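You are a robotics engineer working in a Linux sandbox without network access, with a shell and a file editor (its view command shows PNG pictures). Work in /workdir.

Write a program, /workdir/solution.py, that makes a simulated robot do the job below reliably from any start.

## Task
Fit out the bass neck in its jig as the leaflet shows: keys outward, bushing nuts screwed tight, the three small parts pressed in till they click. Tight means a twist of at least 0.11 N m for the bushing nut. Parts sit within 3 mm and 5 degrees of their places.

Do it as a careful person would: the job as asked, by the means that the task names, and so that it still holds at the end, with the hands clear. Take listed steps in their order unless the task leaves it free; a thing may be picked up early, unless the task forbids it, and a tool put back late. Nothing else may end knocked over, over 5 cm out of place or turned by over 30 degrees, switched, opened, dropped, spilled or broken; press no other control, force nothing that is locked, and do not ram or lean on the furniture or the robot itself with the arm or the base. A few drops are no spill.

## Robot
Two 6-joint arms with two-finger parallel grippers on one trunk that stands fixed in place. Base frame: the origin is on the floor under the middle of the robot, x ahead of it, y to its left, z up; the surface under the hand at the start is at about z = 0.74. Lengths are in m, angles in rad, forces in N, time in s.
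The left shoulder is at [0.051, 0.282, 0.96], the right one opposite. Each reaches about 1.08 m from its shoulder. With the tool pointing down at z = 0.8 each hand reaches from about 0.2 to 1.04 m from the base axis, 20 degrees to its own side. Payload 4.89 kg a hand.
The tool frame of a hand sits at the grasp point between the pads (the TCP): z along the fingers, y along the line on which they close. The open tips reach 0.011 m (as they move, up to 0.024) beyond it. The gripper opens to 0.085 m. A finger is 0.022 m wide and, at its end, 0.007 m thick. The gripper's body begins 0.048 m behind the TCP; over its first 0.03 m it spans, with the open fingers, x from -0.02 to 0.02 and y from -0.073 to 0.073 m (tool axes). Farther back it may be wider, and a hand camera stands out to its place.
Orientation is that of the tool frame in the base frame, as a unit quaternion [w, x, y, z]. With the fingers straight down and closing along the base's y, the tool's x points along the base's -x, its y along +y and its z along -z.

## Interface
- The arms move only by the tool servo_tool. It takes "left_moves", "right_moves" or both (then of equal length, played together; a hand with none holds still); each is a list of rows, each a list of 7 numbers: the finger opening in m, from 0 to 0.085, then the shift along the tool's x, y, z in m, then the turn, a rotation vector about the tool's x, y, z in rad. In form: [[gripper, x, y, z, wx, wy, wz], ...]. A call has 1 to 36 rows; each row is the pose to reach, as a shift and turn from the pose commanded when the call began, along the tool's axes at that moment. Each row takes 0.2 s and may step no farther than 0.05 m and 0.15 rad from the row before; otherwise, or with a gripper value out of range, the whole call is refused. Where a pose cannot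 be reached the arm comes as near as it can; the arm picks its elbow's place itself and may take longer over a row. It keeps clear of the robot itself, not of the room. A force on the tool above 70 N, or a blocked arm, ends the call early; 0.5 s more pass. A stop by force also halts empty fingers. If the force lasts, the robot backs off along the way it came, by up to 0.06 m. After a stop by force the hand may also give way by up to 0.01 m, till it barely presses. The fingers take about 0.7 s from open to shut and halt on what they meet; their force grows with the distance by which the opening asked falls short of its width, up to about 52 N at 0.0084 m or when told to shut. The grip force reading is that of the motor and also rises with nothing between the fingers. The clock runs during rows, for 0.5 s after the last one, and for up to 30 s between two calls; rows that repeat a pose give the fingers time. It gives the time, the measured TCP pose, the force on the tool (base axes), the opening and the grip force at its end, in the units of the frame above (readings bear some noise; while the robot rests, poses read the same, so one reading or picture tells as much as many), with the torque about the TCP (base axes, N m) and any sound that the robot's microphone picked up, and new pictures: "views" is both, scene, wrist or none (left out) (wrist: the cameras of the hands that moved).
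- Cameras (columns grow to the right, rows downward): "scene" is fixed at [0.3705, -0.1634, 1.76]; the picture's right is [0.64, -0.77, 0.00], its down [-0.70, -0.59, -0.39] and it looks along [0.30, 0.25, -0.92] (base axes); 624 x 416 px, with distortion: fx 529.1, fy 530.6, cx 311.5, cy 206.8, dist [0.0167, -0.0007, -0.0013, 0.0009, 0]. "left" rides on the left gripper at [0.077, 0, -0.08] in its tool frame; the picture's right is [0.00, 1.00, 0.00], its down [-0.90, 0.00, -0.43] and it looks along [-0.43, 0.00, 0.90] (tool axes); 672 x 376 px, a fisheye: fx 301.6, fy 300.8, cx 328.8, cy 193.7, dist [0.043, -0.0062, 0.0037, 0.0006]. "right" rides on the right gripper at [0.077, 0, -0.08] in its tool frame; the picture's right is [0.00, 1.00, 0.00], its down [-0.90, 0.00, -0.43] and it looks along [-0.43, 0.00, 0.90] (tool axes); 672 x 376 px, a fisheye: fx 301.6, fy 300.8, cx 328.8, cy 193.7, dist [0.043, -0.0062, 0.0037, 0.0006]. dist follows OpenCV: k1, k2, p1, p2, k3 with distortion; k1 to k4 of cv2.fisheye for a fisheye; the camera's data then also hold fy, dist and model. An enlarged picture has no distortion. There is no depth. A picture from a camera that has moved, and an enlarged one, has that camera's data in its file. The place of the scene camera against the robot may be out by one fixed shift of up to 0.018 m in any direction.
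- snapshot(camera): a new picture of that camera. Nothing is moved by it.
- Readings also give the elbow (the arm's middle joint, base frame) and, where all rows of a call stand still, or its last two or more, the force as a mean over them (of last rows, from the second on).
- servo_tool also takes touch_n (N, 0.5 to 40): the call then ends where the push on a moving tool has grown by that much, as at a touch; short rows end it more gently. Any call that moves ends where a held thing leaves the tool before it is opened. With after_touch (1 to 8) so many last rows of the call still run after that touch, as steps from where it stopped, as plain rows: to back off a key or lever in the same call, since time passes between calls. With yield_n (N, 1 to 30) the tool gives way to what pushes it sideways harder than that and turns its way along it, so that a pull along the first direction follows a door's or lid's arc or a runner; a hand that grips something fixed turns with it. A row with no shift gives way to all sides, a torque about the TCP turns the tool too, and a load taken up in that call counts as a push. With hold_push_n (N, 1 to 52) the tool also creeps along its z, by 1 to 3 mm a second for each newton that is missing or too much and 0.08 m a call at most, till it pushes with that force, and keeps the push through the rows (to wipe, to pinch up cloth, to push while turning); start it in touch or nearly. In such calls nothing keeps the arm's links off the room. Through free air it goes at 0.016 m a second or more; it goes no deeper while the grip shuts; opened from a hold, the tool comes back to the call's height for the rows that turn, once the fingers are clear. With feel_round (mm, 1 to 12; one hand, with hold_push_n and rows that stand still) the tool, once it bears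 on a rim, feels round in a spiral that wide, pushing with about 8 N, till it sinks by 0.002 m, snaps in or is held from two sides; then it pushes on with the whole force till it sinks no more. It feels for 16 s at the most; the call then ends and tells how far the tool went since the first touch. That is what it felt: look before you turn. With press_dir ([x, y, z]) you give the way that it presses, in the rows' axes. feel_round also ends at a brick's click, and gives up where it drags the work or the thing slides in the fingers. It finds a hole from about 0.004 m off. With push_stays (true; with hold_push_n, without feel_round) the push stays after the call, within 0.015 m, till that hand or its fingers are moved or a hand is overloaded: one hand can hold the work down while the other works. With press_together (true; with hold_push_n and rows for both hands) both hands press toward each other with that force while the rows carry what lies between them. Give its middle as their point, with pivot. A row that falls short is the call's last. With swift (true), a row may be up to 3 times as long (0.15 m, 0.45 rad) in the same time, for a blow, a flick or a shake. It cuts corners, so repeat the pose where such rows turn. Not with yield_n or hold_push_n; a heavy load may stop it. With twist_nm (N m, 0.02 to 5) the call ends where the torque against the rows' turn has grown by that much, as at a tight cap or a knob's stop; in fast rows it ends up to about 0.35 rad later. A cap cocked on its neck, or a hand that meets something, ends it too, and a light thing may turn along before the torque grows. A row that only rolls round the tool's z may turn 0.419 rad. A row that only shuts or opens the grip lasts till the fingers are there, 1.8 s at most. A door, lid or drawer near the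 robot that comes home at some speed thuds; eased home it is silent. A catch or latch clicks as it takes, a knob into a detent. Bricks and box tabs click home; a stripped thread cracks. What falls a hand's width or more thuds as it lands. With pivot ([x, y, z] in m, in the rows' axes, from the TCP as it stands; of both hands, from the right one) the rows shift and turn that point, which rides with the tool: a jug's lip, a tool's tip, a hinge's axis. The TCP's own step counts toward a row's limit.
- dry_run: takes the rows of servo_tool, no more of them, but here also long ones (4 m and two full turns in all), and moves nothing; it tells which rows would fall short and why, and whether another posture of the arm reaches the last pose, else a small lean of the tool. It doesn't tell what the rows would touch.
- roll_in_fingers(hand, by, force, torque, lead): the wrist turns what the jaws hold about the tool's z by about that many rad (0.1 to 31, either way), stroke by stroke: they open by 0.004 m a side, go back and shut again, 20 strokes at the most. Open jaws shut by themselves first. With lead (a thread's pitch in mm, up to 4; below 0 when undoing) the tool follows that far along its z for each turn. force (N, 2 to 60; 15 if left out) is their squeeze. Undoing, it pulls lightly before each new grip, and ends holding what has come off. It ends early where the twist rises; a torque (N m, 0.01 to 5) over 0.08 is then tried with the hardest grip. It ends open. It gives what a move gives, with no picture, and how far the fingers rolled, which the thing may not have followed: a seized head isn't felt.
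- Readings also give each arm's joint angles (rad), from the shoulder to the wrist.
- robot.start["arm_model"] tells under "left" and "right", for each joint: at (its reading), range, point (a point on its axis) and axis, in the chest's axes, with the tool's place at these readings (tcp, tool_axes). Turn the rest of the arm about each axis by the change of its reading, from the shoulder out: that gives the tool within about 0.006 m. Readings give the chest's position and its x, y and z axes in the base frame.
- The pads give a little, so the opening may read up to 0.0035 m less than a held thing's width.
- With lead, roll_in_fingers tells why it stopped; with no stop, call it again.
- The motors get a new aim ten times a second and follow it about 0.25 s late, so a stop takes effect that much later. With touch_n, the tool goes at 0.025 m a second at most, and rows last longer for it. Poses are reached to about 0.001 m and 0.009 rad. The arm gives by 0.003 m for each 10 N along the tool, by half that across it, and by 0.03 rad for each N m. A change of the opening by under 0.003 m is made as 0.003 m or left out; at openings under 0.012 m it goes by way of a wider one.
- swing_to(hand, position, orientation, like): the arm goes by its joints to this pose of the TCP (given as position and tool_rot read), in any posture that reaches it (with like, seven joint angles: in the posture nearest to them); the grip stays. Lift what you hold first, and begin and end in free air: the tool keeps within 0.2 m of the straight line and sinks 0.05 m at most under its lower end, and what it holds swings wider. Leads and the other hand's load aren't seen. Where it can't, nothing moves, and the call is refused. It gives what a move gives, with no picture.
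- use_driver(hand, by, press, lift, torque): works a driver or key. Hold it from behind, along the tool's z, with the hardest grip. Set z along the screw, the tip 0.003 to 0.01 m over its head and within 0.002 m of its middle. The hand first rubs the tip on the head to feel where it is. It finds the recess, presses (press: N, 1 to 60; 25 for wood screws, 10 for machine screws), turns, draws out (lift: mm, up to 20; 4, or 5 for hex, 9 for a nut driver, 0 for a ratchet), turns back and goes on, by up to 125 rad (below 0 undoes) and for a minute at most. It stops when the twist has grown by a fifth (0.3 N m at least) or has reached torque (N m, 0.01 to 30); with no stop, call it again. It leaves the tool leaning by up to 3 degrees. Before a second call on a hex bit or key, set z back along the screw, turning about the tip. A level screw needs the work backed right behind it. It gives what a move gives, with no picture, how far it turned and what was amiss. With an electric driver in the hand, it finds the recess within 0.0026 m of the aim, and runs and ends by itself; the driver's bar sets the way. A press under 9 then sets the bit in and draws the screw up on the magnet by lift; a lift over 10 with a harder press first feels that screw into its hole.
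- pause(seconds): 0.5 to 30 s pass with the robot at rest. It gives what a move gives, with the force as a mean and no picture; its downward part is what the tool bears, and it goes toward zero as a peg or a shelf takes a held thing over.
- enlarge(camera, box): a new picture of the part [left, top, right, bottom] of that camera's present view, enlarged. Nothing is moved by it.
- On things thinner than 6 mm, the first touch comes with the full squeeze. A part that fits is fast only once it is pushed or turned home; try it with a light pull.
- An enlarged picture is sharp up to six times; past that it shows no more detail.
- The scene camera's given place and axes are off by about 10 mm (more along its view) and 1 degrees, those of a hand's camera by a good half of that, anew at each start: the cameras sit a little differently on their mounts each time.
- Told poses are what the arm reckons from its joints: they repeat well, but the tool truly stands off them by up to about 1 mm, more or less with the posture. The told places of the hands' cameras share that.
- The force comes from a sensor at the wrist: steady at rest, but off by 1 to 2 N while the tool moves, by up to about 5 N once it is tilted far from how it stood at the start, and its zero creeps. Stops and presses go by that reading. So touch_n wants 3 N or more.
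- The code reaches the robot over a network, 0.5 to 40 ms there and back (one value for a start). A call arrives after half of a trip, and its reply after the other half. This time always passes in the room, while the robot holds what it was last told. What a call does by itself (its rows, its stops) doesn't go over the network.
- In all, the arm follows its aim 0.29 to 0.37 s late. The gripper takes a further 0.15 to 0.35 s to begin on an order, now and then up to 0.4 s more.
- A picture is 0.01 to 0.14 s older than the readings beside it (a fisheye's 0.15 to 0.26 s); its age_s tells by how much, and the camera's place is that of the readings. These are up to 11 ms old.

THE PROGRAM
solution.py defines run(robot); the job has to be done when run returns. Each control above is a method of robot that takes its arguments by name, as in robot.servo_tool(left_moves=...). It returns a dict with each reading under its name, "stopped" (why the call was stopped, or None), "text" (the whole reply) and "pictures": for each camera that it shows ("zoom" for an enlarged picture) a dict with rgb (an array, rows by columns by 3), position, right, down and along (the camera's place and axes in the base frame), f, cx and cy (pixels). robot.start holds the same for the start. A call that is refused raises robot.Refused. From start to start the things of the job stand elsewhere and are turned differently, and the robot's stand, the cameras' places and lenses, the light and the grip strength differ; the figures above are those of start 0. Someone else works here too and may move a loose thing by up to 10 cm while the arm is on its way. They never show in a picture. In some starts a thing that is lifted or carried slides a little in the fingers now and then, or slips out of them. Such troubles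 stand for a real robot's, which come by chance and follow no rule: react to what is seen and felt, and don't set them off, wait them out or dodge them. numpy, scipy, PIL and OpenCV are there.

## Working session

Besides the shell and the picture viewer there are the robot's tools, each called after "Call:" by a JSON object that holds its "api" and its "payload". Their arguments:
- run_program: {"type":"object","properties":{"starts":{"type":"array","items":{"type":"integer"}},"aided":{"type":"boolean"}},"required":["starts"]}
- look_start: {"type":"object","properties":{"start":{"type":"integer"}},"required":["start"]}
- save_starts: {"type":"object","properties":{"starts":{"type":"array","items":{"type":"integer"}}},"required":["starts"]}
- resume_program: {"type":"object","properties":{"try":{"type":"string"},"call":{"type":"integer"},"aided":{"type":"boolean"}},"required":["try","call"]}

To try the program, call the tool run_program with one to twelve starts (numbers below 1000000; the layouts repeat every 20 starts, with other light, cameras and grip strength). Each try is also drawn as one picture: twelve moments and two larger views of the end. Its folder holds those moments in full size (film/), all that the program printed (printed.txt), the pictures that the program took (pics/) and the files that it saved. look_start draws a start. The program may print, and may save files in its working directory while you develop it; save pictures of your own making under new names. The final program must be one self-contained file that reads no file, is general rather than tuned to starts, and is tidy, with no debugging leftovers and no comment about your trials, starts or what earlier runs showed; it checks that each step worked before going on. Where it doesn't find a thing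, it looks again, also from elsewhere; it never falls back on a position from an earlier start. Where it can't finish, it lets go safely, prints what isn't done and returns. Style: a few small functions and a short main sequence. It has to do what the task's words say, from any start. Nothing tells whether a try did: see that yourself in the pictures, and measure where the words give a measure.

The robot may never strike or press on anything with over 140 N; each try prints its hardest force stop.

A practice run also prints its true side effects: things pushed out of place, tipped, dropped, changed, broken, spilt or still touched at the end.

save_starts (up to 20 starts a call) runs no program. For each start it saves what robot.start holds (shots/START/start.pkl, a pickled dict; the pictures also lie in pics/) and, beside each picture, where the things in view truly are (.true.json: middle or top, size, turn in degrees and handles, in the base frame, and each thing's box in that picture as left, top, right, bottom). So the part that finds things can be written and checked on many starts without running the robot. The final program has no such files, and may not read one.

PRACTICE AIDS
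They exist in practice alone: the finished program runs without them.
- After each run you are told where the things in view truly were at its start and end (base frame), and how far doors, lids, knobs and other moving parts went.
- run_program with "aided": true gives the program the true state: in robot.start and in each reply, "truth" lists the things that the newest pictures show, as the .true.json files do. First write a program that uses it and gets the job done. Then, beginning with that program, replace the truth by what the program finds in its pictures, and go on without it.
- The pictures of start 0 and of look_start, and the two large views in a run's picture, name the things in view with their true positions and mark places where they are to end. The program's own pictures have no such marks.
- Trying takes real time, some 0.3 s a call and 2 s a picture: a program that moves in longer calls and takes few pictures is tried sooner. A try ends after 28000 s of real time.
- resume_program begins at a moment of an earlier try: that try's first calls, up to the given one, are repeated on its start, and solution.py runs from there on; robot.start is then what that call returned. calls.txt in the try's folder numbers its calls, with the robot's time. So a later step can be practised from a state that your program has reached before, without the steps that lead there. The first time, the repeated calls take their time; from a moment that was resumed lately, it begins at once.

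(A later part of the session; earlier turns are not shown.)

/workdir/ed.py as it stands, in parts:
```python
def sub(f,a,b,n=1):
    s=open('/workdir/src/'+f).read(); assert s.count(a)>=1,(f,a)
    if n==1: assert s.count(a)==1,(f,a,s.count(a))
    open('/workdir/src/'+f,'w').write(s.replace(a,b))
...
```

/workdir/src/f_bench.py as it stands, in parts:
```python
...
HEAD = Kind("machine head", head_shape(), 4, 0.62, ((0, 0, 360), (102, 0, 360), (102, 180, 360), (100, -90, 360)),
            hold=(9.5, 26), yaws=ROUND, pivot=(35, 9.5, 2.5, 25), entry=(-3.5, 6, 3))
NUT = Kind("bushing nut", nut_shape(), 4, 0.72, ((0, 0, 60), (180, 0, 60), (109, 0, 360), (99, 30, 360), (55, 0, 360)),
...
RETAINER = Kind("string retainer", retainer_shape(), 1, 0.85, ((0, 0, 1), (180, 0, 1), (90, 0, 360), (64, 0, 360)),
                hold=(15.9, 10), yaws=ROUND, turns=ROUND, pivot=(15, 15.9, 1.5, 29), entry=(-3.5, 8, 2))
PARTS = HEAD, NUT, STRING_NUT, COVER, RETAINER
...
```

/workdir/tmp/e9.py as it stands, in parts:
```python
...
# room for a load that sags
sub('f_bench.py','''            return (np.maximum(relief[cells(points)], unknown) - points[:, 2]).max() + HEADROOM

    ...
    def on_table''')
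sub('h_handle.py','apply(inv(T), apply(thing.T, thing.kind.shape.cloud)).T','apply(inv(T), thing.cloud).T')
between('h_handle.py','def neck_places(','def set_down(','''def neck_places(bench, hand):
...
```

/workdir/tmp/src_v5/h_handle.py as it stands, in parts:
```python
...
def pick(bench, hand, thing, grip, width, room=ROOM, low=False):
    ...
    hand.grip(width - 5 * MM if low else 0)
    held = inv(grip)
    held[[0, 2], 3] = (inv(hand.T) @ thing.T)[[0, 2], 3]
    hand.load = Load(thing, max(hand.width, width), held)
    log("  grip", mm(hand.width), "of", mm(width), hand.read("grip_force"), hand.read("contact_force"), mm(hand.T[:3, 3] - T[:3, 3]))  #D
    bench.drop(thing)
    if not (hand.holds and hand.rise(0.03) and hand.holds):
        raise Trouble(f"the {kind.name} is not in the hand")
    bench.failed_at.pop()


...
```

```bash
cd /workdir && cat dev_common.py mk.sh pr.sh build.py ed.py; sed -n 60,184p src/b_shapes.py
```

```text
import sys, pickle, time, json, os; sys.path.insert(0,'/workdir')
from devrun import Counted
from dv import sheet, draw, cut
cv2.setNumThreads(1)
KINDS={k.name:k for k in (JIG,BOARD,NECK,*PARTS)}
COUNT=[0]; STOP=[None]
class Enough(Exception): pass
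def checkpoint(b):
    n=b.hands[0].robot.n; k=COUNT[0]; COUNT[0]+=1
    pickle.dump(dict(n=n,ground=b.ground,lost_at=b.lost_at,start=START[0],hands=[{k:v for k,v in h.__dict__.items() if k not in('robot','load','reply')}|dict(reply={k:v for k,v in h.reply.items() if k not in('pictures','truth')}) for h in b.hands],
        things=[(t.kind.name,t.T,t.step and LEAFLET.index(t.step),t.hand and b.hands.index(t.hand),t.grip,t.done) for t in b.things]),open(f'state{k:02d}.pkl','wb'))
    print(f'== state {k} at call {n}, real {time.time()-T0:.0f} s, cpu {time.process_time():.0f} s, sim {b.hands[0].robot.last.get("time_s")}',flush=True)
    if STOP[0] is not None and (not to_do(b) or LEAFLET.index(to_do(b)[0])>=STOP[0]): raise Enough
def load_state(robot,path):
    d=pickle.load(open(f'/workdir/runs/{path}.pkl','rb')); b=Bench.__new__(Bench); b.hands=[]; robot.start=START[0]=d['start']; robot.n=d['n']
    for q in d['hands']:
        h=Hand.__new__(Hand); h.__dict__.update(q); h.robot=robot; h.load=None; b.hands.append(h)
    b.things=[Thing(KINDS[t[0]],t[1],None if t[2] is None else LEAFLET[t[2]],None if t[3] is None else b.hands[t[3]],t[4],t[5] if len(t)>5 else t[2] is not None) for t in d['things']]
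    b.failed_at=[]; b.vain_searches=0; b.ground,b.lost_at,b.refused=d['ground'],d['lost_at'],robot.Refused
    return b
START=[None]; T0=time.time(); PATIENCE=2
def snap(name,views,items,others=()):
    for v in views: cv2.imwrite(f'd{v.n:03d}_{name}.jpg',draw(v,items,others=others)[...,::-1])
LOG=open('log.txt','w'); _print=print
def log(*a,**k): _print('   ',*a,**k,file=LOG,flush=True)
def print(*a,**k):
    k.pop('flush',0); _print(*a,**k,file=LOG,flush=True)
    if not str(a[0]).startswith(('--','==')): _print(*a,**k,flush=True)
REC=[]
_look=Hand.look
def _rec(self,target,span):
    if len(REC)>480: raise Enough
    v=_look(self,target,span); v.side=self.side
    cv2.imwrite(f'v{len(REC):03d}.png',v.rgb[...,::-1],[cv2.IMWRITE_PNG_COMPRESSION,1])
    REC.append(dict(f=v.f,centre=v.centre,told_tool=v.told_tool,on_tool=v.on_tool,width=self.width,world=self.world,mount=self.mount,side=self.side,target=np.array(target),span=span,call=self.robot.n,
        truth=self.robot.last.get('truth')))
    v.n=len(REC)-1; pickle.dump(REC,open('views.pkl','wb')); return v
Hand.look=_rec
def only_put(bench,step):
    nut=bench.used_for(step) or insert(bench,step); inspect(bench,nut); nut.done=True
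# practice only: let a load fall on its way, to try the recovery
FAULTS={}; CARRIES={}
_carry=carry
def carry(bench,hand,goal):
    name=hand.load.thing.kind.name; CARRIES[name]=k=CARRIES.get(name,0)+1
    share=FAULTS.get(name,{}).get(k)
    if share is None: return _carry(bench,hand,goal)
    G=goal@inv(hand.load.held); bench.park(bench.hands[hand is bench.hands[0]])
    if share>0:
        a,b=hand.coordinates(hand.T),hand.coordinates(G); c=a+(b-a)*share; M=pose(c[:3],rot(c[3:6])@rot(c[6]*Z)@DOWN)
        lift=bench.headroom(hand); hand.skim(raised(M,max(0,lift(M))),lift)
    keep,load=hand.opening,hand.load; hand.load=None; hand.grip(load.width+.014); hand.grip(keep); hand.load=load
    print(f'PRACTICE DROP of {name} at',mm(hand.T[:3,3]))
    raise Trouble(f'the {name} has slipped out')
def dev_run(robot,resume=None,roll=(5,6,7,8),stop=None,faults=None):
    robot=Counted(robot); STOP[0]=stop
    key=round(float(robot.start['left_position'][0]),4)
    if callable(faults): faults=faults(np.random.default_rng(int(key*1e4)))
    FAULTS.update(faults or {})
    for k,s in enumerate(LEAFLET):
        if s.kind is NUT and k not in roll: s.do=only_put
    try:
        if isinstance(resume,list):
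            def off(p):
                q=pickle.load(open(f'/workdir/runs/{p}.pkl','rb'))['hands'][0]['reply']
                return sum(norm(np.subtract(q[k],robot.start[k])) for k in ('left_position','right_position'))
            resume=min(resume,key=off); print('-- resumed',resume,off(resume))
        if resume: b=load_state(robot,resume); ok=True
        else:
            START[0]={k:v for k,v in robot.start.items() if k!='truth'}
            b=Bench(robot); ok=attempt(b,take_stock) or attempt(b,take_stock); checkpoint(b)
        if ok: work(b)
    except Enough: pass
    attempt(b,withdraw)
    print('RESULT left:',[LEAFLET.index(s) for s in to_do(b)],f'real {time.time()-T0:.0f} s')
#!/bin/bash
# usage: mk.sh "args of dev_run"
cd /workdir; printf 'exec(open("/workdir/dev_common.py").read())\ndef run(robot): dev_run(robot,%s)\n' "$1" > dev_tail.py; python3 build.py dev_tail.py; python3 -c "import prog"
#!/bin/bash
# compact view of a run's log: pr.sh run [from-pattern]
sed -e 's/\[ stopped in row [0-9]* ([a-z]* hand): the force on the tool changed.*/[touch]/' -e 's/np.float64(\([-0-9.]*\))/\1/g' /workdir/runs/$1/log.txt | grep -v '^ *\[touch\]$' | sed -n "/${2:-.}/,\$p" | cut -c1-${3:-200}
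import glob,sys
src=''.join(open(f).read() for f in sorted(glob.glob('/workdir/src/[a-y]_*.py'))).rstrip()+'\n'
open('/workdir/prog.py','w').write(src)
if len(sys.argv)>1:
    if sys.argv[1]=='final': out=''.join(l for l in src.splitlines(True) if not l.rstrip().endswith('#D'))
    else: out=src+'\n\n'+open(sys.argv[1]).read()
    open('/workdir/solution.py','w').write(out)
def sub(f,a,b,n=1):
    s=open('/workdir/src/'+f).read(); assert s.count(a)>=1,(f,a)
    if n==1: assert s.count(a)==1,(f,a,s.count(a))
    open('/workdir/src/'+f,'w').write(s.replace(a,b))
def between(f,a,b,new):
    s=open('/workdir/src/'+f).read(); i=s.index(a); j=s.index(b,i+1) if b else len(s)
    open('/workdir/src/'+f,'w').write(s[:i]+new+s[j:])
        lines += [(a, b, n, n, True) for loop, n in marks for a, b in zip(loop, np.roll(loop, -1, 0))]
        samples = []
        for a, b, m, n, sharp in lines:
            count = int(np.ceil(norm(b - a) / pitch))
            samples += [[*(a + (b - a) * (i + 0.5) / count) * MM, *(b - a) / count * MM, *m, *n, sharp]
                        for i in range(count)]
        self.samples = np.reshape(samples, (-1, 13))
        self.cloud = np.r_[self.points, self.samples[:, :3]]

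    def hides(self, points, eye):
        """Which points the shape hides from the eye, all in its own frame."""
        rays = (eye - points) / norm(eye - points, axis=1)[:, None]
        hidden = np.zeros(len(points), bool)
        for planes, (centre, radius) in zip(self.planes, self.balls):
            near = ~hidden & ((rays @ (eye - centre)) ** 2 > norm(eye - centre) ** 2 - radius ** 2)
            if near.any():
                rate = planes[:, :3] @ rays[near].T + 1e-12
                cross = -(planes[:, :3] @ points[near].T + planes[:, 3:] + 0.1 * MM) / rate
                hidden[near] = (cross * (rate < 0)).max(0) < np.where(rate > 0, cross, 9).min(0)
        return hidden

    def edges(self, eye):
        """Middles and spans of the pieces of edge that the eye sees."""
        s = self.samples
        first, second = (np.sum((eye - s[:, :3]) * s[:, k:k + 3], 1) > 0 for k in (6, 9))
        s = s[np.where(s[:, 12] > 0, first | second, first ^ second)]
        s = s[~self.hides(s[:, :3], eye)]
        return s[:, :3], s[:, 3:6]

    def distance(self, points, lift=1.0):
        """About how far each point lies outside; with lift, height over a top face counts more."""
        return np.min([((points @ p[:, :3].T + p[:, 3]) * np.where(p[:, 2] > 0.95, lift, 1)).max(1)
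                       for p in self.planes], axis=0)


POSTS = [(-26, 25), (-26, -25), (26, 25), (26, -25)]


def jig_shape():
    pockets = [rect(x - 13.55, x + 13.55, y - 13.55, y + 13.55) for x, y in POSTS]
    plate = rect(-62.7, 62.1, -92, 92)
    marks = [(level(o, z), Z) for o in [*pockets, plate] for z in (18, 24)]
    marks += [(level(rect(62.1, 440, -40, 40), 12), Z)]
    blocks = [prism(plate, 0, 18), box(62, 440, -40, 40, 0, 12), box(390, 430, -38, 38, 12, 32),
              box(390, 430, -38, -29.5, 32, 44), box(390, 430, 29.5, 38, 32, 44)]
    blocks += [box(a, b, -92, 92, 18, 24) for a, b in ((-62.7, -39.55), (-12.45, 12.45), (39.55, 62.1))]
    blocks += [box(-62.7, 62.1, a, b, 18, 24) for a, b in ((-92, -38.55), (-11.45, 11.45), (38.55, 92))]
    return Shape([], marks, blocks, pitch=3)


def neck_shape():
    paddle = np.array([(66, 33.5), (56, 37.3), (46, 38.8), (16, 38.8), (-19, 40.5), (-34, 39.5), (-46, 36.5),
                       (-56, 31), (-60.3, 23.5), (-60.6, 15), (-51, -23), (-46, -32), (-39, -36.8), (-24, -39),
                       (46, -38.8), (56, -37.3), (66, -33.5)])
    throat = mirrored([(66, 33.5), (76, 27.5), (86, 23.3), (99.3, 21)])
    shaft = mirrored([(112, 21.5), (442, 28)])
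    frets = 112 + 508 * (1 - 2 ** (-np.arange(18) / 12))
    dots = [((frets[n - 1] + frets[n]) / 2, y)
            for n, y in ((3, 0), (5, 0), (7, 0), (9, 0), (12, 11), (12, -11), (15, 0))]
    face = [np.r_[throat[3::-1], paddle[1:-1], throat[:3:-1]], ring(2.85, (52, 0)), rect(72.5, 89.5, -3.75, 3.75)]
    face += [ring(7.45, at) for at in POSTS]
    inlays = [ring(3, at, 12) for at in dots] + [rect(x - 0.8, x + 0.8, -21, 21) for x in frets[1:]]
    marks = [(level(o, 14.3), Z) for o in face] + [(level(o, 24.7), Z) for o in inlays]
    marks += [(level(o, -0.1), -Z) for o in face] + [(level(shaft * [1, 1.03], 15), -Z)]
    solids = [prism(shaft, 20.5, 24.4), box(99.5, 105, -21.4, 21.4, 17.5, 20.4)]
    back = np.r_[prism(shaft, 15, 20.5), level(shaft * [1, 0.85], 6), level(shaft * [1, 0.45], 0)]
    blocks = [prism(paddle, 0, 14.2), prism(throat * [1, 0.9], 0, 14.2), box(99.3, 112, -21.4, 21.4, 0, 17.4),
              back, box(380, 442, -26, 26, 0, 20.5)]
    return Shape(solids, marks, blocks, pitch=2)


def head_shape():
    key = mirrored([(30.3, 3), (33, 7.6), (38, 11.1), (44, 13.4), (50, 14.2), (54.5, 13), (57.5, 8.6), (58.8, 3)])
    shaft, boss = (lathe((r, a), (r, b))[:, [0, 2, 1]] + 7 * Z for r, a, b in ((2.3, 18.3, 30.3), (3.2, 13, 18.3)))
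    return Shape([rounded_box(13, 13, 14, 1.5), lathe((6.85, 14), (6.85, 17.6), (4.75, 20.2)),
                  lathe((4.75, 20.2), (4.75, 51), (3.5, 53)), prism(key[:, ::-1], 6.8, 8.7), shaft, boss],
                 [(level(rect(-12.3, 12.3, -12.3, 12.3), 13.9), Z)])


def nut_shape():
    solids = [lathe((6.85, 0), (6.85, 4.6)), lathe((10.95, 4.6), (10.95, 5.5)),
              prism(ring(9.25, corners=6, phase=0.5), 5.5, 15.4)]
    return Shape(solids, [(level(ring(5.2), 15.4), Z), (level(ring(5.2), 0), -Z)])


def string_nut_shape():
    notches = [(y - 1.2, y + 1.2) for y in (-16.5, -5.5, 5.5, 16.5)]
    marks = [(level(rect(-3, 3, a, b), 11), Z) for a, b in notches]
    marks += [(level(rect(a, b, 9.3, 11), 3 * s)[:, [2, 0, 1]], s * X) for a, b in notches for s in (1, -1)]
    return Shape([rounded_box(3, 21.4, 11, 0.5)], marks)


def cover_shape():
    outline = mirrored([(16.2, 11), (3.6, 10.9), (-2.9, 9.8), (-9.4, 8.5), (-13.9, 6.6), (-16.9, 3.7), (-18, 0.8)])
    return Shape([prism(outline, 5, 7.6), box(-7.7, 7.7, -3.1, 3.1, 0, 5)], [(level(outline * [0.96, 0.935], 8), Z)])


def retainer_shape():
    return Shape([lathe((1.5, 0), (2.35, 1), (2.35, 8)), lathe((5.95, 8), (5.95, 11)),
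                  lathe((5.95, 11), (7.95, 12), (7.95, 18.3), (7.2, 19))])


def board_shape():
    pegs = [lathe((3.9, 12), (3.9, 19)) + [x, y, 0] for x, y in product((-26, 26), (-68, -20))]
    rails = [box(-15, 15, y, y + 3, 12, 15) for y in (63.5, 73.5)] + [box(x, x + 4, 21, 31, 12, 18) for x in (11, 33)]
    holes = [(level(outline, 12), Z) for outline in (rect(15, 33, 22, 30), ring(2.8, (-30, 26), 12))]
    return Shape([box(-52, 52, -92, 92, 0, 12), *pegs, *rails], holes, pitch=2.5)


def tip_reach(opening):
    """How far the fingertips stand out beyond the TCP."""
    return np.interp(opening, [0, 0.02, 0.04, 0.06, 0.075, 0.085], [24.0, 24.2, 22.3, 18.9, 14.6, 10.9]) * MM


@lru_cache
def hand_shape(opening_mm, whole=False):
    """The fingers, which the hand's camera sees, or the whole hand."""
    g, e = opening_mm / 2, tip_reach(opening_mm * MM) / MM
    finger = [box(-11, 11, g, g + 7, e - 39, e), box(-8, 8, g + 7, g + 13.5, e - 39, e - 6),
              np.r_[level(rect(-14, 14, g, g + 31), e - 39), prism(rect(-19, 19, 6, 63 + g / 4), -92, -68)]]
    palm = np.r_[level(rect(-20, 20, -25, 25), -47), level(rect(-24, 24, -42, 42), -80)]
    body = [lathe((30, -80), (38, -95), (44, -260)), box(-54, -28, -18, 18, -135, -83), box(38, 101, -24, 24, -122, -77)]
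    return Shape([palm, *finger] + [p * [1, -1, 1] for p in finger] + body * whole, pitch=6)
```

```bash
cd /workdir && cp -r src tmp/src_v6 && python3 - <<'E'
from ed import sub
sub('f_bench.py',"pivot=(35, 9.5, 2.5, 25)","pivot=(33, 9.5, 5, 17)")
sub('h_handle.py',"    bench.failed_at.pop()\n","    bench.failed_at.clear()\n")
E
./mk.sh "resume=['028_start70/state02','028_start69/state02'], stop=4"; grep "== state" runs/028_start70/log.txt | head -4; ./pr.sh 029_start70 | head -60
```

```text
== state 0 at call 193, real 565 s, cpu 159 s, sim None
== state 1 at call 242, real 622 s, cpu 163 s, sim None
== state 2 at call 267, real 658 s, cpu 165 s, sim 641.2
== state 3 at call 442, real 2750 s, cpu 1609 s, sim None
-- resumed 028_start70/state02 0.05454178900205381
    
-- step 1 machine head
    survey 4 [0]
    examine 0.76 ('machine head', '[ 532.7 -124.5  752.6] yaw -175.2 tilt 84.4') [4, 5]
    examine 0.90 ('machine head', '[ 532.5 -124.7  752.7] yaw -176.3 tilt 84.7') [6, 7]
    merit -0.07 of 84
    pick right machine head 8 e 0.63 [0.2 0.3 0. ] yaw 95
      down False [ 0.5 -0.  -0.3]
      grip 54.0 of 54.2 45.5 [-0.5  0.4  3.1] [ 0.6 -0.   0.1]
    merit 4.29 of 88
    set down [477.3 -63.6 753.1] yaw 118.3 tilt 84.7 [ 0.1  0.2 -0.5] yaw 30 pitch 0
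    examine 0.92 ('machine head', '[479.  -67.4 754.7] yaw 118.1 tilt 100.7') [10, 11]
    merit 3.12 of 79
    pick right machine head 12 e 0.58 [-0.2  0.   0. ] yaw 120
      down True [ 0.4 -0.2 -0.3]
      grip 9.2 of 9.5 29.7 [-0.6  1.7  6.5] [ 0.8 -0.8  2.5]
      [ stopped in row 4 (right hand): the held thing left the tool; the commanded pose is now the measured one | heard  ]
Trouble: the machine head has slipped out
== state 0 at call 329, real 607 s, cpu 73 s, sim 814.1
    
-- step 1 machine head
    survey 4 [13]
    spot 0.67 0.36 machine head [474.6 -64.7 756.7] yaw 119.7 tilt 103.3
    examine 0.95 ('machine head', '[476.4 -63.9 755.8] yaw 118.3 tilt 102.7') [17, 18]
    examine 0.95 ('machine head', '[476.  -64.  755.9] yaw 119.6 tilt 102.0') [19, 20]
    merit 1.31 of 82
    pick right machine head 21 e 0.61 [ 0.3 -0.8 -0. ] yaw 121
      down True [-0.5 -0.1 -0.6]
      grip 9.2 of 9.5 29.3 [-1.1  1.8  7.5] [ 0.2 -0.5  2.2]
      [ stopped in row 4 (right hand): the held thing left the tool; the commanded pose is now the measured one | heard  ]
Trouble: the machine head has slipped out
== state 1 at call 370, real 744 s, cpu 134 s, sim 923.0
    
-- step 1 machine head
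    survey 4 [22]
    spot 0.76 0.36 machine head [474.4 -61.5 756.6] yaw 121.6 tilt 103.2
    examine 0.96 ('machine head', '[474.6 -61.3 755.7] yaw 119.2 tilt 102.8') [26, 27]
    examine 0.95 ('machine head', '[474.2 -61.2 755.6] yaw 120.4 tilt 101.9') [28, 29]
    merit -0.05 of 82
    pick left machine head 30 e 0.63 [ 0.2 -0.2 -0. ] yaw -58
      down False [ 0.1  0.1 -0.3]
      grip 25.9 of 25.7 45.4 [0.4 0.  0.3] [ 0.1  0.1 -0.3]
    merit 4.30 of 91
    set down [459.5 -65.  755.6] yaw 148.5 tilt 101.9 [-1.9 -0.3  0. ] yaw -30 pitch 0
    examine 1.04 ('machine head', '[457.6 -65.  755.8] yaw 147.8 tilt 102.6') [32, 33]
    merit 3.05 of 78
    pick right machine head 34 e 0.61 [ 0.  -0.3 -0. ] yaw 150
      down True [ 0.1  0.2 -0.3]
      grip 9.2 of 9.5 29.0 [0.1 2.8 3.1] [0.4 0.4 0.5]
      [ stopped in row 4 (right hand): the held thing left the tool; the commanded pose is now the measured one | heard  ]
Trouble: the machine head has slipped out
== state 2 at call 438, real 917 s, cpu 186 s, sim 1094.1
    
-- step 1 machine head
    survey 4 [35]
    spot 0.90 0.31 machine head [455.4 -64.  754.8] yaw 149.0 tilt 101.7
    examine 1.05 ('machine head', '[455.6 -63.8 756.1] yaw 148.3 tilt 102.6') [39, 40]
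    examine 1.04 ('machine head', '[455.5 -63.8 755.9] yaw 148.7 tilt 102.4') [41, 42]
    merit 1.12 of 78
```

Call:
{"api": "resume_program", "payload": {"try": "029_start70", "call": 267, "aided": true}}

```text
start 70: the program ran to its end; ended at 1002 s after 182 calls; force stops 0; side effects: none; picture: runs/031_start70/film.png
truly, at the start (base frame, m): bass neck middle [0.748, -0.2, 0.752], turned -93.0 degrees; machine head middle [0.51, -0.046, 0.766], turned 151.0 degrees; machine head middle [0.504, -0.214, 0.766], turned -148.0 degrees; machine head middle [0.386, -0.262, 0.766], turned -110.0 degrees; machine head middle [0.489, -0.463, 0.766], turned -44.0 degrees; bushing nut middle [0.447, 0.132, 0.748], turned 103.0 degrees; bushing nut middle [0.782, 0.102, 0.748], turned 158.0 degrees; bushing nut middle [0.611, 0.155, 0.76], turned -20.0 degrees; bushing nut middle [0.736, 0.242, 0.748], turned 6.0 degrees; string nut middle [0.449, 0.044, 0.743], turned -5.0 degrees; truss rod cover middle [0.334, 0.203, 0.744], turned 166.0 degrees; string retainer middle [0.349, 0.121, 0.749], turned 126.0 degrees; parts board middle [0.588, 0.204, 0.749], turned -89.0 degrees; bass neck leaflet middle [0.926, -0.204, 0.879], turned -95.0 degrees; orange t-shirt middle [0.678, -0.726, 0.776], its own corners (two of the hem, then the upper outer ends) [[0.599, -0.73, 0.745], [0.671, -0.722, 0.745], [0.727, -0.824, 0.745], [0.623, -0.649, 0.745]], the middle of its top edge [0.762, -0.749, 0.749], 21% lying open; white tub middle [0.675, -0.735, 0.775], turned -90.0 degrees
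truly, at the end (base frame, m): bass neck middle [0.748, -0.2, 0.752], turned -93.0 degrees; machine head middle [0.66, 0.077, 0.785], turned -91.0 degrees; machine head middle [0.564, 0.078, 0.785], turned 91.0 degrees; machine head middle [0.66, 0.026, 0.785], turned -90.0 degrees; machine head middle [0.564, 0.026, 0.785], turned 91.0 degrees; bushing nut middle [0.447, 0.132, 0.748], turned 103.0 degrees; bushing nut middle [0.782, 0.102, 0.748], turned 158.0 degrees; bushing nut middle [0.611, 0.155, 0.76], turned -20.0 degrees; bushing nut middle [0.736, 0.242, 0.748], turned 6.0 degrees; string nut middle [0.449, 0.044, 0.743], turned -5.0 degrees; truss rod cover middle [0.334, 0.203, 0.744], turned 166.0 degrees; string retainer middle [0.349, 0.121, 0.749], turned 126.0 degrees; clothes brush middle [0.365, -0.775, 0.818], turned -82.0 degrees; sticker roll middle [0.455, -0.79, 0.814], turned -90.0 degrees; folded orange t-shirt middle [0.407, -0.777, 0.792], turned -90.0 degrees; folded orange t-shirt middle [0.42, -0.778, 0.771], turned -89.0 degrees
RESULT left: [4, 5, 6, 7, 8, 9, 10, 11] real 367 s
```

```bash
cd /workdir && ./pr.sh 031_start70 | head -50
```

```text
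-- resumed 028_start70/state02 0.05454178900205381
    
-- step 1 machine head
    survey 4 [0]
    examine 0.72 ('machine head', '[ 534.1 -124.7  749.5] yaw -177.9 tilt 75.6') [4, 5]
    examine 0.91 ('machine head', '[ 532.5 -124.6  752.8] yaw -176.1 tilt 85.1') [6, 7]
    merit -0.07 of 84
    pick right machine head 8 e 0.64 [-0.   0.4  0. ] yaw 95
      down False [ 0.3 -0.1  0.2]
      grip 54.0 of 54.1 45.8 [-0.6  1.2  3.3] [ 0.4 -0.1  0.5]
    merit 4.29 of 88
    set down [477.3 -63.6 753.1] yaw 118.5 tilt 85.1 [-0.3  0.8 -0.3] yaw 30 pitch 0
    examine 0.91 ('machine head', '[478.6 -67.4 755.8] yaw 119.5 tilt 103.1') [10, 11]
    merit 2.94 of 79
    pick right machine head 12 e 0.58 [-0.5  0.1  0. ] yaw 120
      down True [ 0.4 -0.5 -0.2]
      grip 9.2 of 9.5 28.7 [0.6 2.4 0.1] [-0.5 -0.8 -0.3]
    merit 4.35 of 83
    set down [ 491.1 -112.4  744.9] yaw 29.0 tilt 24.1 [-0.8  0.8 -0.6] yaw 30 pitch -62
    examine 1.08 ('machine head', '[ 494.  -110.   741.1] yaw 30.5 tilt 0.1') [14, 15]
    merit -0.05 of 20
    pick right machine head 16 e 0.58 [ 0.1  0.1 -0. ] yaw 0
      down False [0.4 0.5 0.1]
      grip 9.2 of 9.5 46.1 [0.8 1.  1.1] [-0.5  0.5  0.3]
    sight 17 [0.59 0.59 0.58 0.55] [-0.9  0.4 -0. ] [-6.7 -4.1 -2.5]    base [ 0.2 -0.2  0. ] 0.84
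    rim [-0.2  0.2  0.7] [0.4 1.5 1.1]
    sight 18 [0.58 0.58 0.55 0.55] [ 0.2 -0.2  0. ] [ 5.7  5.4 12.7]    base [ 0.3 -0.3  0. ] 0.72
    in [-0.3  0.5  0.2] [-1.9  0.2  9. ]
    inspect 19 [ 0.5  0.2 -0.2] yaw 0.8 tilt 0.5 0.63
== state 0 at call 377, real 255 s, cpu 57 s, sim None
    
-- step 2 machine head
    examine 1.14 ('machine head', '[ 363.5 -254.4  741.3] yaw -109.3 tilt 0.1') [20, 21]
    merit -0.01 of 11
    pick right machine head 22 e 0.63 [-0.  -0.1 -0. ] yaw 11
      down False [-0.1  0.3  0.2]
      grip 9.2 of 9.5 46.0 [-0.4  2.5  0.7] [-0.1  0.3  0.2]
    sight 23 [0.65 0.65 0.5  0.57] [-0.3  0.1  0. ] [0.5 0.1 4. ]    base [ 0.1 -0.4 -0. ] 0.83
    rim [0.4 0.1 1. ] [-0.6  1.5  1.1]
    sight 24 [0.64 0.66 0.5  0.67] [-0.8  0.   0. ] [-1.7  5.5 13.5]    base [ 0.2 -0.1  0. ] 0.79
    in [ 0.3  0.3 -0.1] [-1.2  0.6  7.4]
    inspect 25 [-0.4  0.2 -0.4] yaw 0.0 tilt 0.2 0.58
== state 1 at call 412, real 308 s, cpu 58 s, sim None
    
-- step 3 machine head
    examine 1.09 ('machine head', '[ 472.2 -479.9  740.7] yaw -44.2 tilt 0.1') [26, 27]
    merit -0.04 of 10
    pick right machine head 28 e 0.53 [ 0.2  0.1 -0. ] yaw -74
      down False [ 0.5  0.2 -0. ]
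      grip 9.2 of 9.5 45.7 [-0.1  1.6 -0.4] [ 0.5  0.2 -0. ]
```

```bash
cd /workdir && python3 - <<'E'
from ed import sub
sub('f_bench.py',"pivot=(15, 15.9, 1.5, 29)","pivot=(15, 15.9, 3, 29)")
E
cat src/a_geometry.py; sed -n 1,60p src/b_shapes.py; cat src/c_vision.py src/e_jig.py
```

```text
"""Fit out a bass neck in its jig, in the order of the leaflet.

Things are found by fitting the edges of their solid models to pictures from the hand cameras.
A pose is a 4 x 4 matrix in metres; the models are drawn in millimetres.
"""
from dataclasses import dataclass
from functools import lru_cache
from itertools import islice, product

import cv2
import numpy as np
from numpy.linalg import inv, norm
from scipy import fft
from scipy.ndimage import gaussian_filter, grey_opening, maximum_filter
from scipy.optimize import least_squares
from scipy.spatial import ConvexHull
from scipy.spatial.transform import Rotation

MM = 1e-3
TABLE = 0.74
X, Y, Z = np.eye(3)
DOWN = np.diag([-1.0, 1.0, -1.0])


class Trouble(Exception):
    """A step has not gone as it should."""
def log(*a, **k): print('   ', *a, **k)  #D
def snap(*a, **k): pass  #D
def checkpoint(*a, **k): pass  #D
def mm(v): return (np.asarray(v) * 1e3).round(1)  #D
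def pp(T): return f"{mm(T[:3, 3])} yaw {np.degrees(yaw_of(T)):.1f} tilt {np.degrees(tilt_of(T)):.1f}"  #D


# ---------------------------------------------------------------- poses

def rot(vector):
    return Rotation.from_rotvec(vector).as_matrix()


def rotvec(R):
    return Rotation.from_matrix(R[:3, :3]).as_rotvec()


def pose(p=(0, 0, 0), R=np.eye(3)):
    T = np.eye(4)
    T[:3, :3], T[:3, 3] = R, p
    return T


def apply(T, points):
    return np.asarray(points) @ T[:3, :3].T + T[:3, 3]


def raised(T, height):
    return pose(height * Z) @ T


def turned(T, point, vector):
    return pose(point, rot(vector)) @ pose(-point) @ T


def wrap(angle):
    return (angle + np.pi) % (2 * np.pi) - np.pi


def yaw_of(T):
    return np.arctan2(T[1, 0] - T[0, 1], T[0, 0] + T[1, 1])


def levelled(T, height=TABLE):
    return pose([*T[:2, 3], height], rot(yaw_of(T) * Z))


def swing(a, b):
    """The shortest rotation vector that takes the unit vector a to b."""
    axis = np.cross(a, b)
    return np.arctan2(norm(axis), a @ b) * (axis / norm(axis) if norm(axis) > 1e-9 else X)


def tilt_of(T):
    return np.arccos(np.clip(T[2, 2], -1, 1))


def gap(A, B):
    """The distance and the angle between two poses."""
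    return norm(A[:3, 3] - B[:3, 3]), norm(rotvec(inv(A) @ B))


def tool_pose(p, yaw=0.0, pitch=0.0):
    """Fingers down and the camera behind them as seen along yaw; pitch swings the fingers ahead."""
    return pose(p, rot(yaw * Z) @ rot(-pitch * Y) @ DOWN)


# ---------------------------------------------------------------- models

def ring(radius, at=(0, 0), corners=24, phase=0.0):
    a = (np.arange(corners) + phase) * 2 * np.pi / corners
    return radius * np.c_[np.cos(a), np.sin(a)] + at


def rect(x0, x1, y0, y1):
    return np.array([[x0, y0], [x1, y0], [x1, y1], [x0, y1]], float)


def mirrored(half):
    return np.r_[half, np.array(half)[::-1] * [1, -1]]


def level(outline, z):
    return np.c_[outline, np.full(len(outline), z)]


def prism(outline, z0, z1):
    return np.r_[level(outline, z0), level(outline, z1)]


def box(x0, x1, y0, y1, z0, z1):
    return prism(rect(x0, x1, y0, y1), z0, z1)


def lathe(*profile):
    return np.concatenate([level(ring(radius), z) for radius, z in profile])


def rounded_box(a, b, height, radius):
    steps = np.linspace(0, np.pi / 2, 4)
    ball = [[np.cos(u) * np.cos(w), np.cos(u) * np.sin(w), np.sin(u)] for u in steps for w in steps]
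    corner = radius * (np.array(ball) - 1) + [a, b, height / 2]
    return np.concatenate([corner * signs for signs in product((1, -1), repeat=3)]) + height / 2 * Z


def hull_edges(points):
    """Ends, the two face normals and the sharpness of every edge of a convex solid."""
    hull = ConvexHull(points)
    for i, (corners, neighbours) in enumerate(zip(hull.simplices, hull.neighbors)):
        for k, j in enumerate(neighbours):
            m, n = hull.equations[i, :3], hull.equations[j, :3]
            if j > i and m @ n < 0.9999:
                yield points[corners[k - 1]], points[corners[k - 2]], m, n, m @ n < 0.8


class Shape:
    """Convex solids, marks (outline, face normal) on them, and blocks that only hide and collide."""

    def __init__(self, solids=(), marks=(), blocks=(), pitch=1.3):
        self.points = np.concatenate([*solids, *blocks]) * MM
        self.middle = (self.points.min(0) + self.points.max(0)) / 2
        self.radius = norm(self.points - self.middle, axis=1).max()
        self.planes = [np.unique(ConvexHull(p).equations.round(5), axis=0) * [1, 1, 1, MM]
                       for p in [*solids, *blocks]]
        self.balls = [(p.mean(0) * MM, norm(p - p.mean(0), axis=1).max() * MM) for p in [*solids, *blocks]]
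        lines = [edge for solid in solids for edge in hull_edges(solid)]
        lines += [(a, b, n, n, True) for loop, n in marks for a, b in zip(loop, np.roll(loop, -1, 0))]
# ---------------------------------------------------------------- pictures

BINS = 8
CAMERA = pose([0.077, 0, -0.08], np.array([[0, -0.9026, -0.4305], [1, 0, 0], [0, -0.4305, 0.9026]]))


class View:
    """An enlarged picture with its camera, and what stands in the way in it."""

    def __init__(self, picture, told_axes, hand):
        self.rgb, self.f, self.centre = picture["rgb"], picture["f"], np.array([picture["cx"], picture["cy"]])
        axes = rot(rotvec(np.array([picture["right"], picture["down"], picture["along"]]).T))
        self.told_tool = pose(picture["position"] - told_axes @ CAMERA[:3, 3], told_axes)
        self.on_tool = pose(CAMERA[:3, 3], told_axes.T @ axes)
        self.fingers = hand_shape(round(hand.width / MM))
        self.place(hand.world, hand.mount)

    def place(self, world, mount):
        """Puts the camera where the corrections for its arm and for its mount say."""
        self.tool = world @ self.told_tool
        self.T = self.tool @ pose(self.on_tool[:3, 3] + mount[:3], rot(mount[3:]) @ self.on_tool[:3, :3])

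    @property
    @lru_cache(12)
    def image(self):
        return cv2.GaussianBlur(np.sqrt(self.rgb.astype(np.float32) + 10), (0, 0), 0.8)

    @property
    def eye(self):
        return self.T[:3, 3]

    def project(self, points):
        local = (np.asarray(points) - self.eye) @ self.T[:3, :3]
        return self.centre + self.f * local[..., :2] / np.maximum(local[..., 2:], 1e-3)

    def shows(self, points, margin=4):
        pixels = self.project(points)
        return np.all((pixels > margin) & (pixels < np.array(self.rgb.shape[1::-1]) - margin), axis=-1)

    def sample(self, image, points):
        pixels = self.project(points).astype(np.float32)
        return cv2.remap(image, pixels[..., 0], pixels[..., 1], cv2.INTER_LINEAR)

    def free(self, points, others=()):
        """Which points are in the picture and hidden neither by the hand nor by the others."""
        free = self.shows(points)
        for shape, T in [(self.fingers, self.tool), *others]:
            free &= ~shape.hides(apply(inv(T), points), apply(inv(T), self.eye))
        return free

    def outline(self, shape, T, others=()):
        """The visible edge points of a shape at T, with their pixels, normals and lengths in pixels."""
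        points, spans = shape.edges(apply(inv(T), self.eye))
        free = self.free(apply(T, points), others)
        points, spans = points[free], spans[free]
        pixels = self.project(apply(T, points))
        along = self.project(apply(T, points + spans)) - pixels
        length = norm(along, axis=1) + 1e-9
        return points, pixels, along[:, ::-1] * [1, -1] / length[:, None], length

    def nearest_edges(self, pixels, normals, reach):
        """The offset along each normal to the likeliest edge within reach, and its contrast."""
        if not len(pixels):
            return np.zeros(0), np.zeros(0)
        steps = np.arange(-reach - 1.5, reach + 1.6, 0.5)
        profile = 0
        for side in (-1, 0, 1):
            grid = (pixels + side * normals[:, ::-1] * [1, -1])[:, None] + normals[:, None] * steps[:, None]
            profile += cv2.remap(self.image, grid.astype(np.float32), None, cv2.INTER_LINEAR,
                                 borderMode=cv2.BORDER_REPLICATE) / 3
        slope = norm(profile[:, 4:] - profile[:, :-4], axis=2)
        before, here, after, steps = slope[:, :-2], slope[:, 1:-1], slope[:, 2:], steps[3:-3]
        merit = ((here > before) & (here >= after)) * np.sqrt(here.clip(0, 1.5)) * np.exp(-0.85 * (steps / reach) ** 2)
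        best = np.arange(len(pixels)), merit.argmax(1)
        bend = np.minimum(before[best] - 2 * here[best] + after[best], -1e-6)
        found = merit[best] > 0
        return (steps[best[1]] + 0.25 * (before[best] - after[best]) / bend) * found, here[best] * found

    def matches(self, shape, T, reach, others=()):
        """Model points, the pixels where their edges were found, their normals and weights."""
        points, pixels, normals, length = self.outline(shape, T, others)
        offset, contrast = self.nearest_edges(pixels, normals, reach)
        weight = np.sqrt((contrast / 0.6).clip(0, 1) * (length / 3).clip(0, 1))
        return points, pixels + normals * offset[:, None], normals, weight

    def misfit(self, T, points, pixels, normals):
        return np.sum((self.project(apply(T, points)) - pixels) * normals, 1)

    def slopes(self, points, normals):
        """How the offset along each normal grows with a shift of its point."""
        local = (points - self.eye) @ self.T[:3, :3]
        inward = -np.sum(normals * local[:, :2], 1) / local[:, 2]
        return self.f / local[:, 2:] * np.c_[normals, inward] @ self.T[:3, :3].T

    def pixels_per_mm(self, point):
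        return self.f * MM / norm(point - self.eye)

    @lru_cache(8)
    def field(self, shrink):
        """How much more of an edge there is at each pixel than round about it: a map for each direction, stacked."""
        image = cv2.resize(self.image, None, fx=1 / shrink, fy=1 / shrink, interpolation=cv2.INTER_AREA)
        du, dv = (cv2.Sobel(image, -1, k, 1 - k, scale=0.25) for k in (1, 0))
        uu, uv, vv = (np.einsum("ijk,ijk->ij", a, b) for a, b in ((du, du), (du, dv), (dv, dv)))
        angle, strength = np.arctan2(2 * uv, uu - vv), (uu + vv) / (uu + vv + 0.25)
        maps = []
        for k in range(BINS):
            edge = strength * np.exp(5 * (np.cos(angle - 2 * np.pi * k / BINS) - 1)).astype(np.float32)
            edge = cv2.GaussianBlur(cv2.dilate(edge, np.ones((3, 3))), (0, 0), 0.8)
            maps.append((100 * (edge - 0.7 * cv2.blur(edge, (21, 21)))).round().astype(np.int8))
        return np.concatenate(maps)

    def scores(self, shape, T, shifts, others=()):
        """The length of the shape's edges, in millimetres, that the view bears out at each shift, and their whole length."""
        points, pixels, normals, length = self.outline(shape, T, others)
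        scale = self.pixels_per_mm(apply(T, shape.middle))
        shrink = max(1, round(scale / 2))
        field, pixels = self.field(shrink), (pixels + 0.5) / shrink - 0.5
        if not len(points):
            return np.zeros(len(shifts)), 0
        pixels[:, 1] += np.round(np.arctan2(normals[:, 1], normals[:, 0]) / np.pi * BINS) % BINS * len(field) / BINS
        u, v = (np.float32(np.c_[self.slopes(apply(T, points), np.eye(2)[[k] * len(points)]) / shrink, pixels[:, k]])
                @ np.float32(np.c_[shifts, np.ones(len(shifts))]).T for k in (0, 1))
        return np.float32(length / scale) @ cv2.remap(field, u, v, cv2.INTER_NEAREST) / 100, length.sum() / scale


def square(half, pitch):
    ticks = np.arange(-half, half + pitch / 2, pitch)
    return level(list(product(ticks, ticks)), 0)


def ranked(entries):
    return sorted(entries, key=lambda entry: -entry[0])


def scan(views, shape, poses, shifts, others=()):
    """Each pose at the best of the shifts, with its score; the best first."""
    found = []
    for T in poses:
        seen, whole = (sum(terms) for terms in zip(*(view.scores(shape, T, shifts, others) for view in views)))
        found.append((seen.max() / (whole + 10), pose(shifts[seen.argmax()]) @ T))
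    return ranked(found)


def climb(views, shape, T, stride, sizes, others=()):
    """The score and the pose that strides in height, roll, pitch and yaw lead to from T."""
    for size in sizes:
        moves = size * np.multiply(list(product((0, -1, 1), repeat=4)), stride)
        poses = [raised(turned(T, apply(T, shape.middle), T[:3, :3] @ move[1:]), move[0]) for move in moves]
        score, T = scan(views, shape, poses, square(size * stride[0], size * stride[0] / 5), others)[0]
    return score, T


LYING = np.array([20 * MM, 20 * MM, 0.01 * MM, 1e-4, 1e-4, 1])
RESTING = np.array([20 * MM, 20 * MM, 0.7 * MM, 0.04, 0.04, 1])
AFLOAT = np.array([20 * MM, 20 * MM, 10 * MM, 0.01, 0.01, 0.1])
ASLANT = np.array([20 * MM, 20 * MM, 20 * MM, 0.2, 0.2, 1])


def refine(views, shape, T, slack=LYING, reaches=(3, 2, 1.2, 0.7, 0.4), others=(), frame=None):
    """The pose near T that fits the views best. Slack is how far it may shift and turn along
    the axes of frame; reaches, in millimetres, how far off an edge may lie in each round."""
    frame = pose(apply(T, shape.middle)) if frame is None else frame
    local, change = inv(frame) @ T, np.zeros(6)
    for reach in reaches:
        pixels = [max(2, reach * view.pixels_per_mm(apply(T, shape.middle))) for view in views]
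        found = [view.matches(shape, T, wide, others) for view, wide in zip(views, pixels)]
        for _ in range(3):
            rows, errors = [np.diag(1 / slack)], [change / slack]
            for view, wide, (points, targets, normals, weight) in zip(views, pixels, found):
                error = view.misfit(T, points, targets, normals)
                weight = weight / np.hypot(1, 3 * error / wide) * 2 / wide
                slope = view.slopes(apply(T, points), normals) @ frame[:3, :3]
                lever = apply(inv(frame) @ T, points) - change[:3]
                rows.append(np.c_[slope, np.cross(lever, slope)] * weight[:, None])
                errors.append(error * weight)
            change -= np.linalg.lstsq(np.concatenate(rows), np.concatenate(errors), rcond=None)[0]
            T = frame @ pose(change[:3], rot(change[3:])) @ local
    return T


def evidence(views, shape, T, others=(), reach=0.5):
    """The share of the shape's visible edges that the views bear out, from 0 to 1."""
    seen = total = 0
    for view in views:
        _, pixels, normals, length = view.outline(shape, T, others)
        scale = view.pixels_per_mm(apply(T, shape.middle))
        wide = max(1.5, reach * scale)
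        offset, contrast = view.nearest_edges(pixels, normals, wide)
        seen += length @ ((contrast / 0.6).clip(0, 1) * np.exp(-(offset / wide) ** 2)) / scale
        total += length.sum() / scale
    return seen / (total + 10)


# ---------------------------------------------------------------- the bench from above

CELL = 3 * MM
UPTURNED = pose(25 * MM * Z, rot(np.pi * X))


def plan(views, middle, half, others=()):
    """A level grid round a point, the edges that the views show on it, as complex numbers
    whose angle is twice that of the edge's normal, and their strength in any direction."""
    x, y = (np.arange(-round(reach / CELL) * 2, round(reach / CELL) * 2 + 1) * CELL / 2 for reach in half)
    grid = middle + np.stack([*np.meshgrid(x, y), np.zeros((len(y), len(x)))], -1)
    total = strength = count = 0
    for view in views:
        seen = view.shows(grid)
        seen[seen] = view.free(grid[seen], others)
        seen = cv2.erode(seen.astype(np.float32), np.ones((5, 5)))
        image = view.sample(cv2.GaussianBlur(view.image, (0, 0), 0.5 * view.pixels_per_mm(middle)), grid)
        edges = np.sum((cv2.Sobel(image, -1, 1, 0, scale=0.25) + 1j * cv2.Sobel(image, -1, 0, 1, scale=0.25)) ** 2, 2)
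        edges *= seen / (abs(edges) + 0.5)
        total, strength, count = total + edges, strength + abs(edges), count + seen
    return grid[::2, ::2], total / np.maximum(count, 1), strength / np.maximum(count, 1)


def spot(views, shape, middle, half, others, side=np.eye(4)):
    """Poses on the table at which the outline of a big thing, lying on one side, matches the views; the best first."""
    grid, edges, _ = plan(views, middle, half, others)
    edges = gaussian_filter(edges, 2)[::2, ::2]
    size = [fft.next_fast_len(n + round(shape.radius / CELL)) for n in edges.shape]
    spectrum, found = fft.fft2(edges, size), []
    points, spans = shape.edges(100 * side[2, :3])
    for yaw in np.radians(np.arange(0, 360, 2)):
        T = pose(R=rot(yaw * Z)) @ side @ pose(-shape.middle * [1, 1, 0])
        along, stamp = spans @ T[:2, :3].T @ [1, 1j], np.zeros(size, np.complex64)
        cells = np.round(apply(T, points) / CELL).astype(int)
        np.add.at(stamp, (cells[:, 1] % size[0], cells[:, 0] % size[1]), -along ** 2 / (abs(along) + 1e-9))
        score = fft.ifft2(spectrum * fft.fft2(stamp).conj()).real[:len(edges), :edges.shape[1]]
        found.append((score.max(), pose([*grid.reshape(-1, 3)[score.argmax(), :2], TABLE]) @ T))
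    return [T for _, T in ranked(found)]


def find_big(views, shape, middle, half, slack=LYING, others=()):
    """The evidence for a big thing within half of the middle, and its pose."""
    fits = [refine(views, shape, T, slack, (6, 4, 3, 2, 1.5, 1))
            for T in spot(views, shape, middle, half, others)[:6]]
    return ranked((evidence(views, shape, T, reach=1), T) for T in fits)[0]


def find_aslant(views, shape, middle, half, others):
    """The same for a long thing that may lie across others, and on its face."""
    fits = [(0, None)]
    for height, side in product((0.015, 0.04), (np.eye(4), UPTURNED)):
        T = raised(spot(views, shape, middle + height * Z, half, others, side)[0], height + 0.01)
        near = sorted(views, key=lambda view: -view.shows(apply(T, shape.cloud)).sum())[:8]
        for U in (T, turned(T, apply(T, shape.middle), np.pi * Z)):
            U = climb(near, shape, U, (8 * MM, 0.08, 0.03, 0.017), (2, 2, 1, 1, 0.5, 0.5))[1]
            U = refine(near, shape, U, ASLANT, (3, 3, 2, 2, 1.5, 1))
            fits = ranked([*fits, (evidence(near, shape, U, reach=1), U)])
            log("  aslant", height, f"{evidence(near, shape, U, reach=1):.2f}", pp(U))  #D
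            if fits[0][0] > 0.65:
                return fits[0]
    return fits[0]


def calibrate(views, shape, guess):
    """The error of a camera's mount, and the pose of a level, fixed thing as that arm reckons it.
    Only views by a leaning hand can tell the height of the thing from that of the camera."""
    def misfits(x, found, slack):
        for view in views:
            view.place(np.eye(4), x[:6])
        T = guess @ pose(x[6:9], rot(x[9:]))
        return np.concatenate([view.misfit(T, *match[:3]) * match[3] for view, match in found] + [x / slack])

    x, poses = np.zeros(12), [scan([view], shape, [guess], square(0.024, 2 * MM))[0][1] for view in views]
    guess = levelled(guess)
    for reaches in ((6, 4, 3, 2, 1.5, 1), (3, 2, 1.5, 1), (1.5, 1)):
        fits = [(view, refine([view], shape, T, AFLOAT, reaches)) for view, T in zip(views, poses)]
        found = [(view, view.matches(shape, T, 2)) for view, T in fits if evidence([view], shape, T, reach=1) > 0.7]
        if len(found) < 4:
            raise Trouble("the jig's plate is not seen well enough to measure by")
        height = 2 * MM if any(view.tool[2, 2] > -0.9 for view, _ in found) else 0.01 * MM
        terms = found, np.array([0.02] * 6 + [0.1, 0.1, height, 0.002, 0.002, 1])
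        x = least_squares(misfits, x, x_scale=0.01, args=terms).x
        x = least_squares(misfits, x, x_scale=0.01, args=terms, loss="cauchy", f_scale=0.5).x
        misfits(x, *terms)
        poses = [guess @ pose(x[6:9], rot(x[9:]))] * len(views)
    return x[:6], poses[0]
```

```bash
cd /workdir && python3 build.py final && awk 'length>120 {print FILENAME": "FNR": "length}' solution.py | wc -l; awk 'length>120 {print FNR": "length": "$0}' solution.py; python3 -m pyflakes solution.py 2>&1 | head; wc solution.py; grep -n "log(\|snap(\|checkpoint\|pp(\|mm(" solution.py | grep -v "per_mm(" | head
```

```text
17
269: 121:     body = [lathe((30, -80), (38, -95), (44, -260)), box(-54, -28, -18, 18, -135, -83), box(38, 101, -24, 24, -122, -77)]
385: 125:         """The length of the shape's edges, in millimetres, that the view bears out at each shift, and their whole length."""
792: 123:             yield -0.02 * abs(place - self.places[0]), tool_pose([place * MM, 0, tips + tip_reach(width)], np.radians(yaw))
922: 122:         """A function that tells how far the hand at a pose has to rise to pass over the things, even if its load sags."""
1072: 123:     beside = max(evidence(views, shape, pose(side * (np.ptp(thing.points @ side) + 2 * MM)) @ T, others) for side in sides)
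1113: 123:             fits, rough[kind] = ranked([*fits, *resting_fits(views, kind, found, others)]), ranked(rough[kind] + found[:2])
1221: 124:     """Takes a thing with the tool at the pose grip in its frame; low is a light grip close over the top that it lies on."""
1281: 128:         T[:3, 3] = [*(places[k] - apply(T @ load.held, load.thing.kind.shape.middle))[:2], TABLE - apply(T, points)[:, 2].min()]
1322: 124:     tops = np.arctan2(*thing.T[1::-1, 0]) + np.radians([*thing.kind.turns, 180]) if inverted else [np.arctan2(up[1], up[0])]
1343: 126:         yield -30 * abs(aside) - 40 * (tips - usual), T @ pose([aside, across.min() + width / 2, -tip_reach(width)]), width, 0
1347: 125:     """Ways to take a part and lay it down again: their merit, the hand, its pose, the width, the room and the last pitch."""
1355: 121:     hand, T, width, room, pitch = best(hold_options(bench, thing), f"the {thing.kind.name} is out of the fingers' reach")
1361: 127:     """Ways to pass the upturned neck on: their merit, the hands, their grips, and its poses face down, on edge and face up."""
1423: 123: MISSES = [size * MM * np.array([*signs, 0]) for size in (0, 0.45, 1) for signs in ((1, 1), (-1, -1), (1, -1), (-1, 1))][2:]
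1451: 122:     """Takes a loose thing of the step's kind in the hold for fitting; gives the hand and the seat in the base's frame."""
1490: 121:     """Measures the load, which may have slid, and the base in one picture; gives the tool's pose that seats the load."""
1618: 124:         blocked = [t for t in near if neck.distance(t.points).min() < 4 * MM or ranked(hold_options(bench, t))[0][0] < -0.6]
python3.13: No module named pyflakes
 1711 10878 81972 solution.py
```

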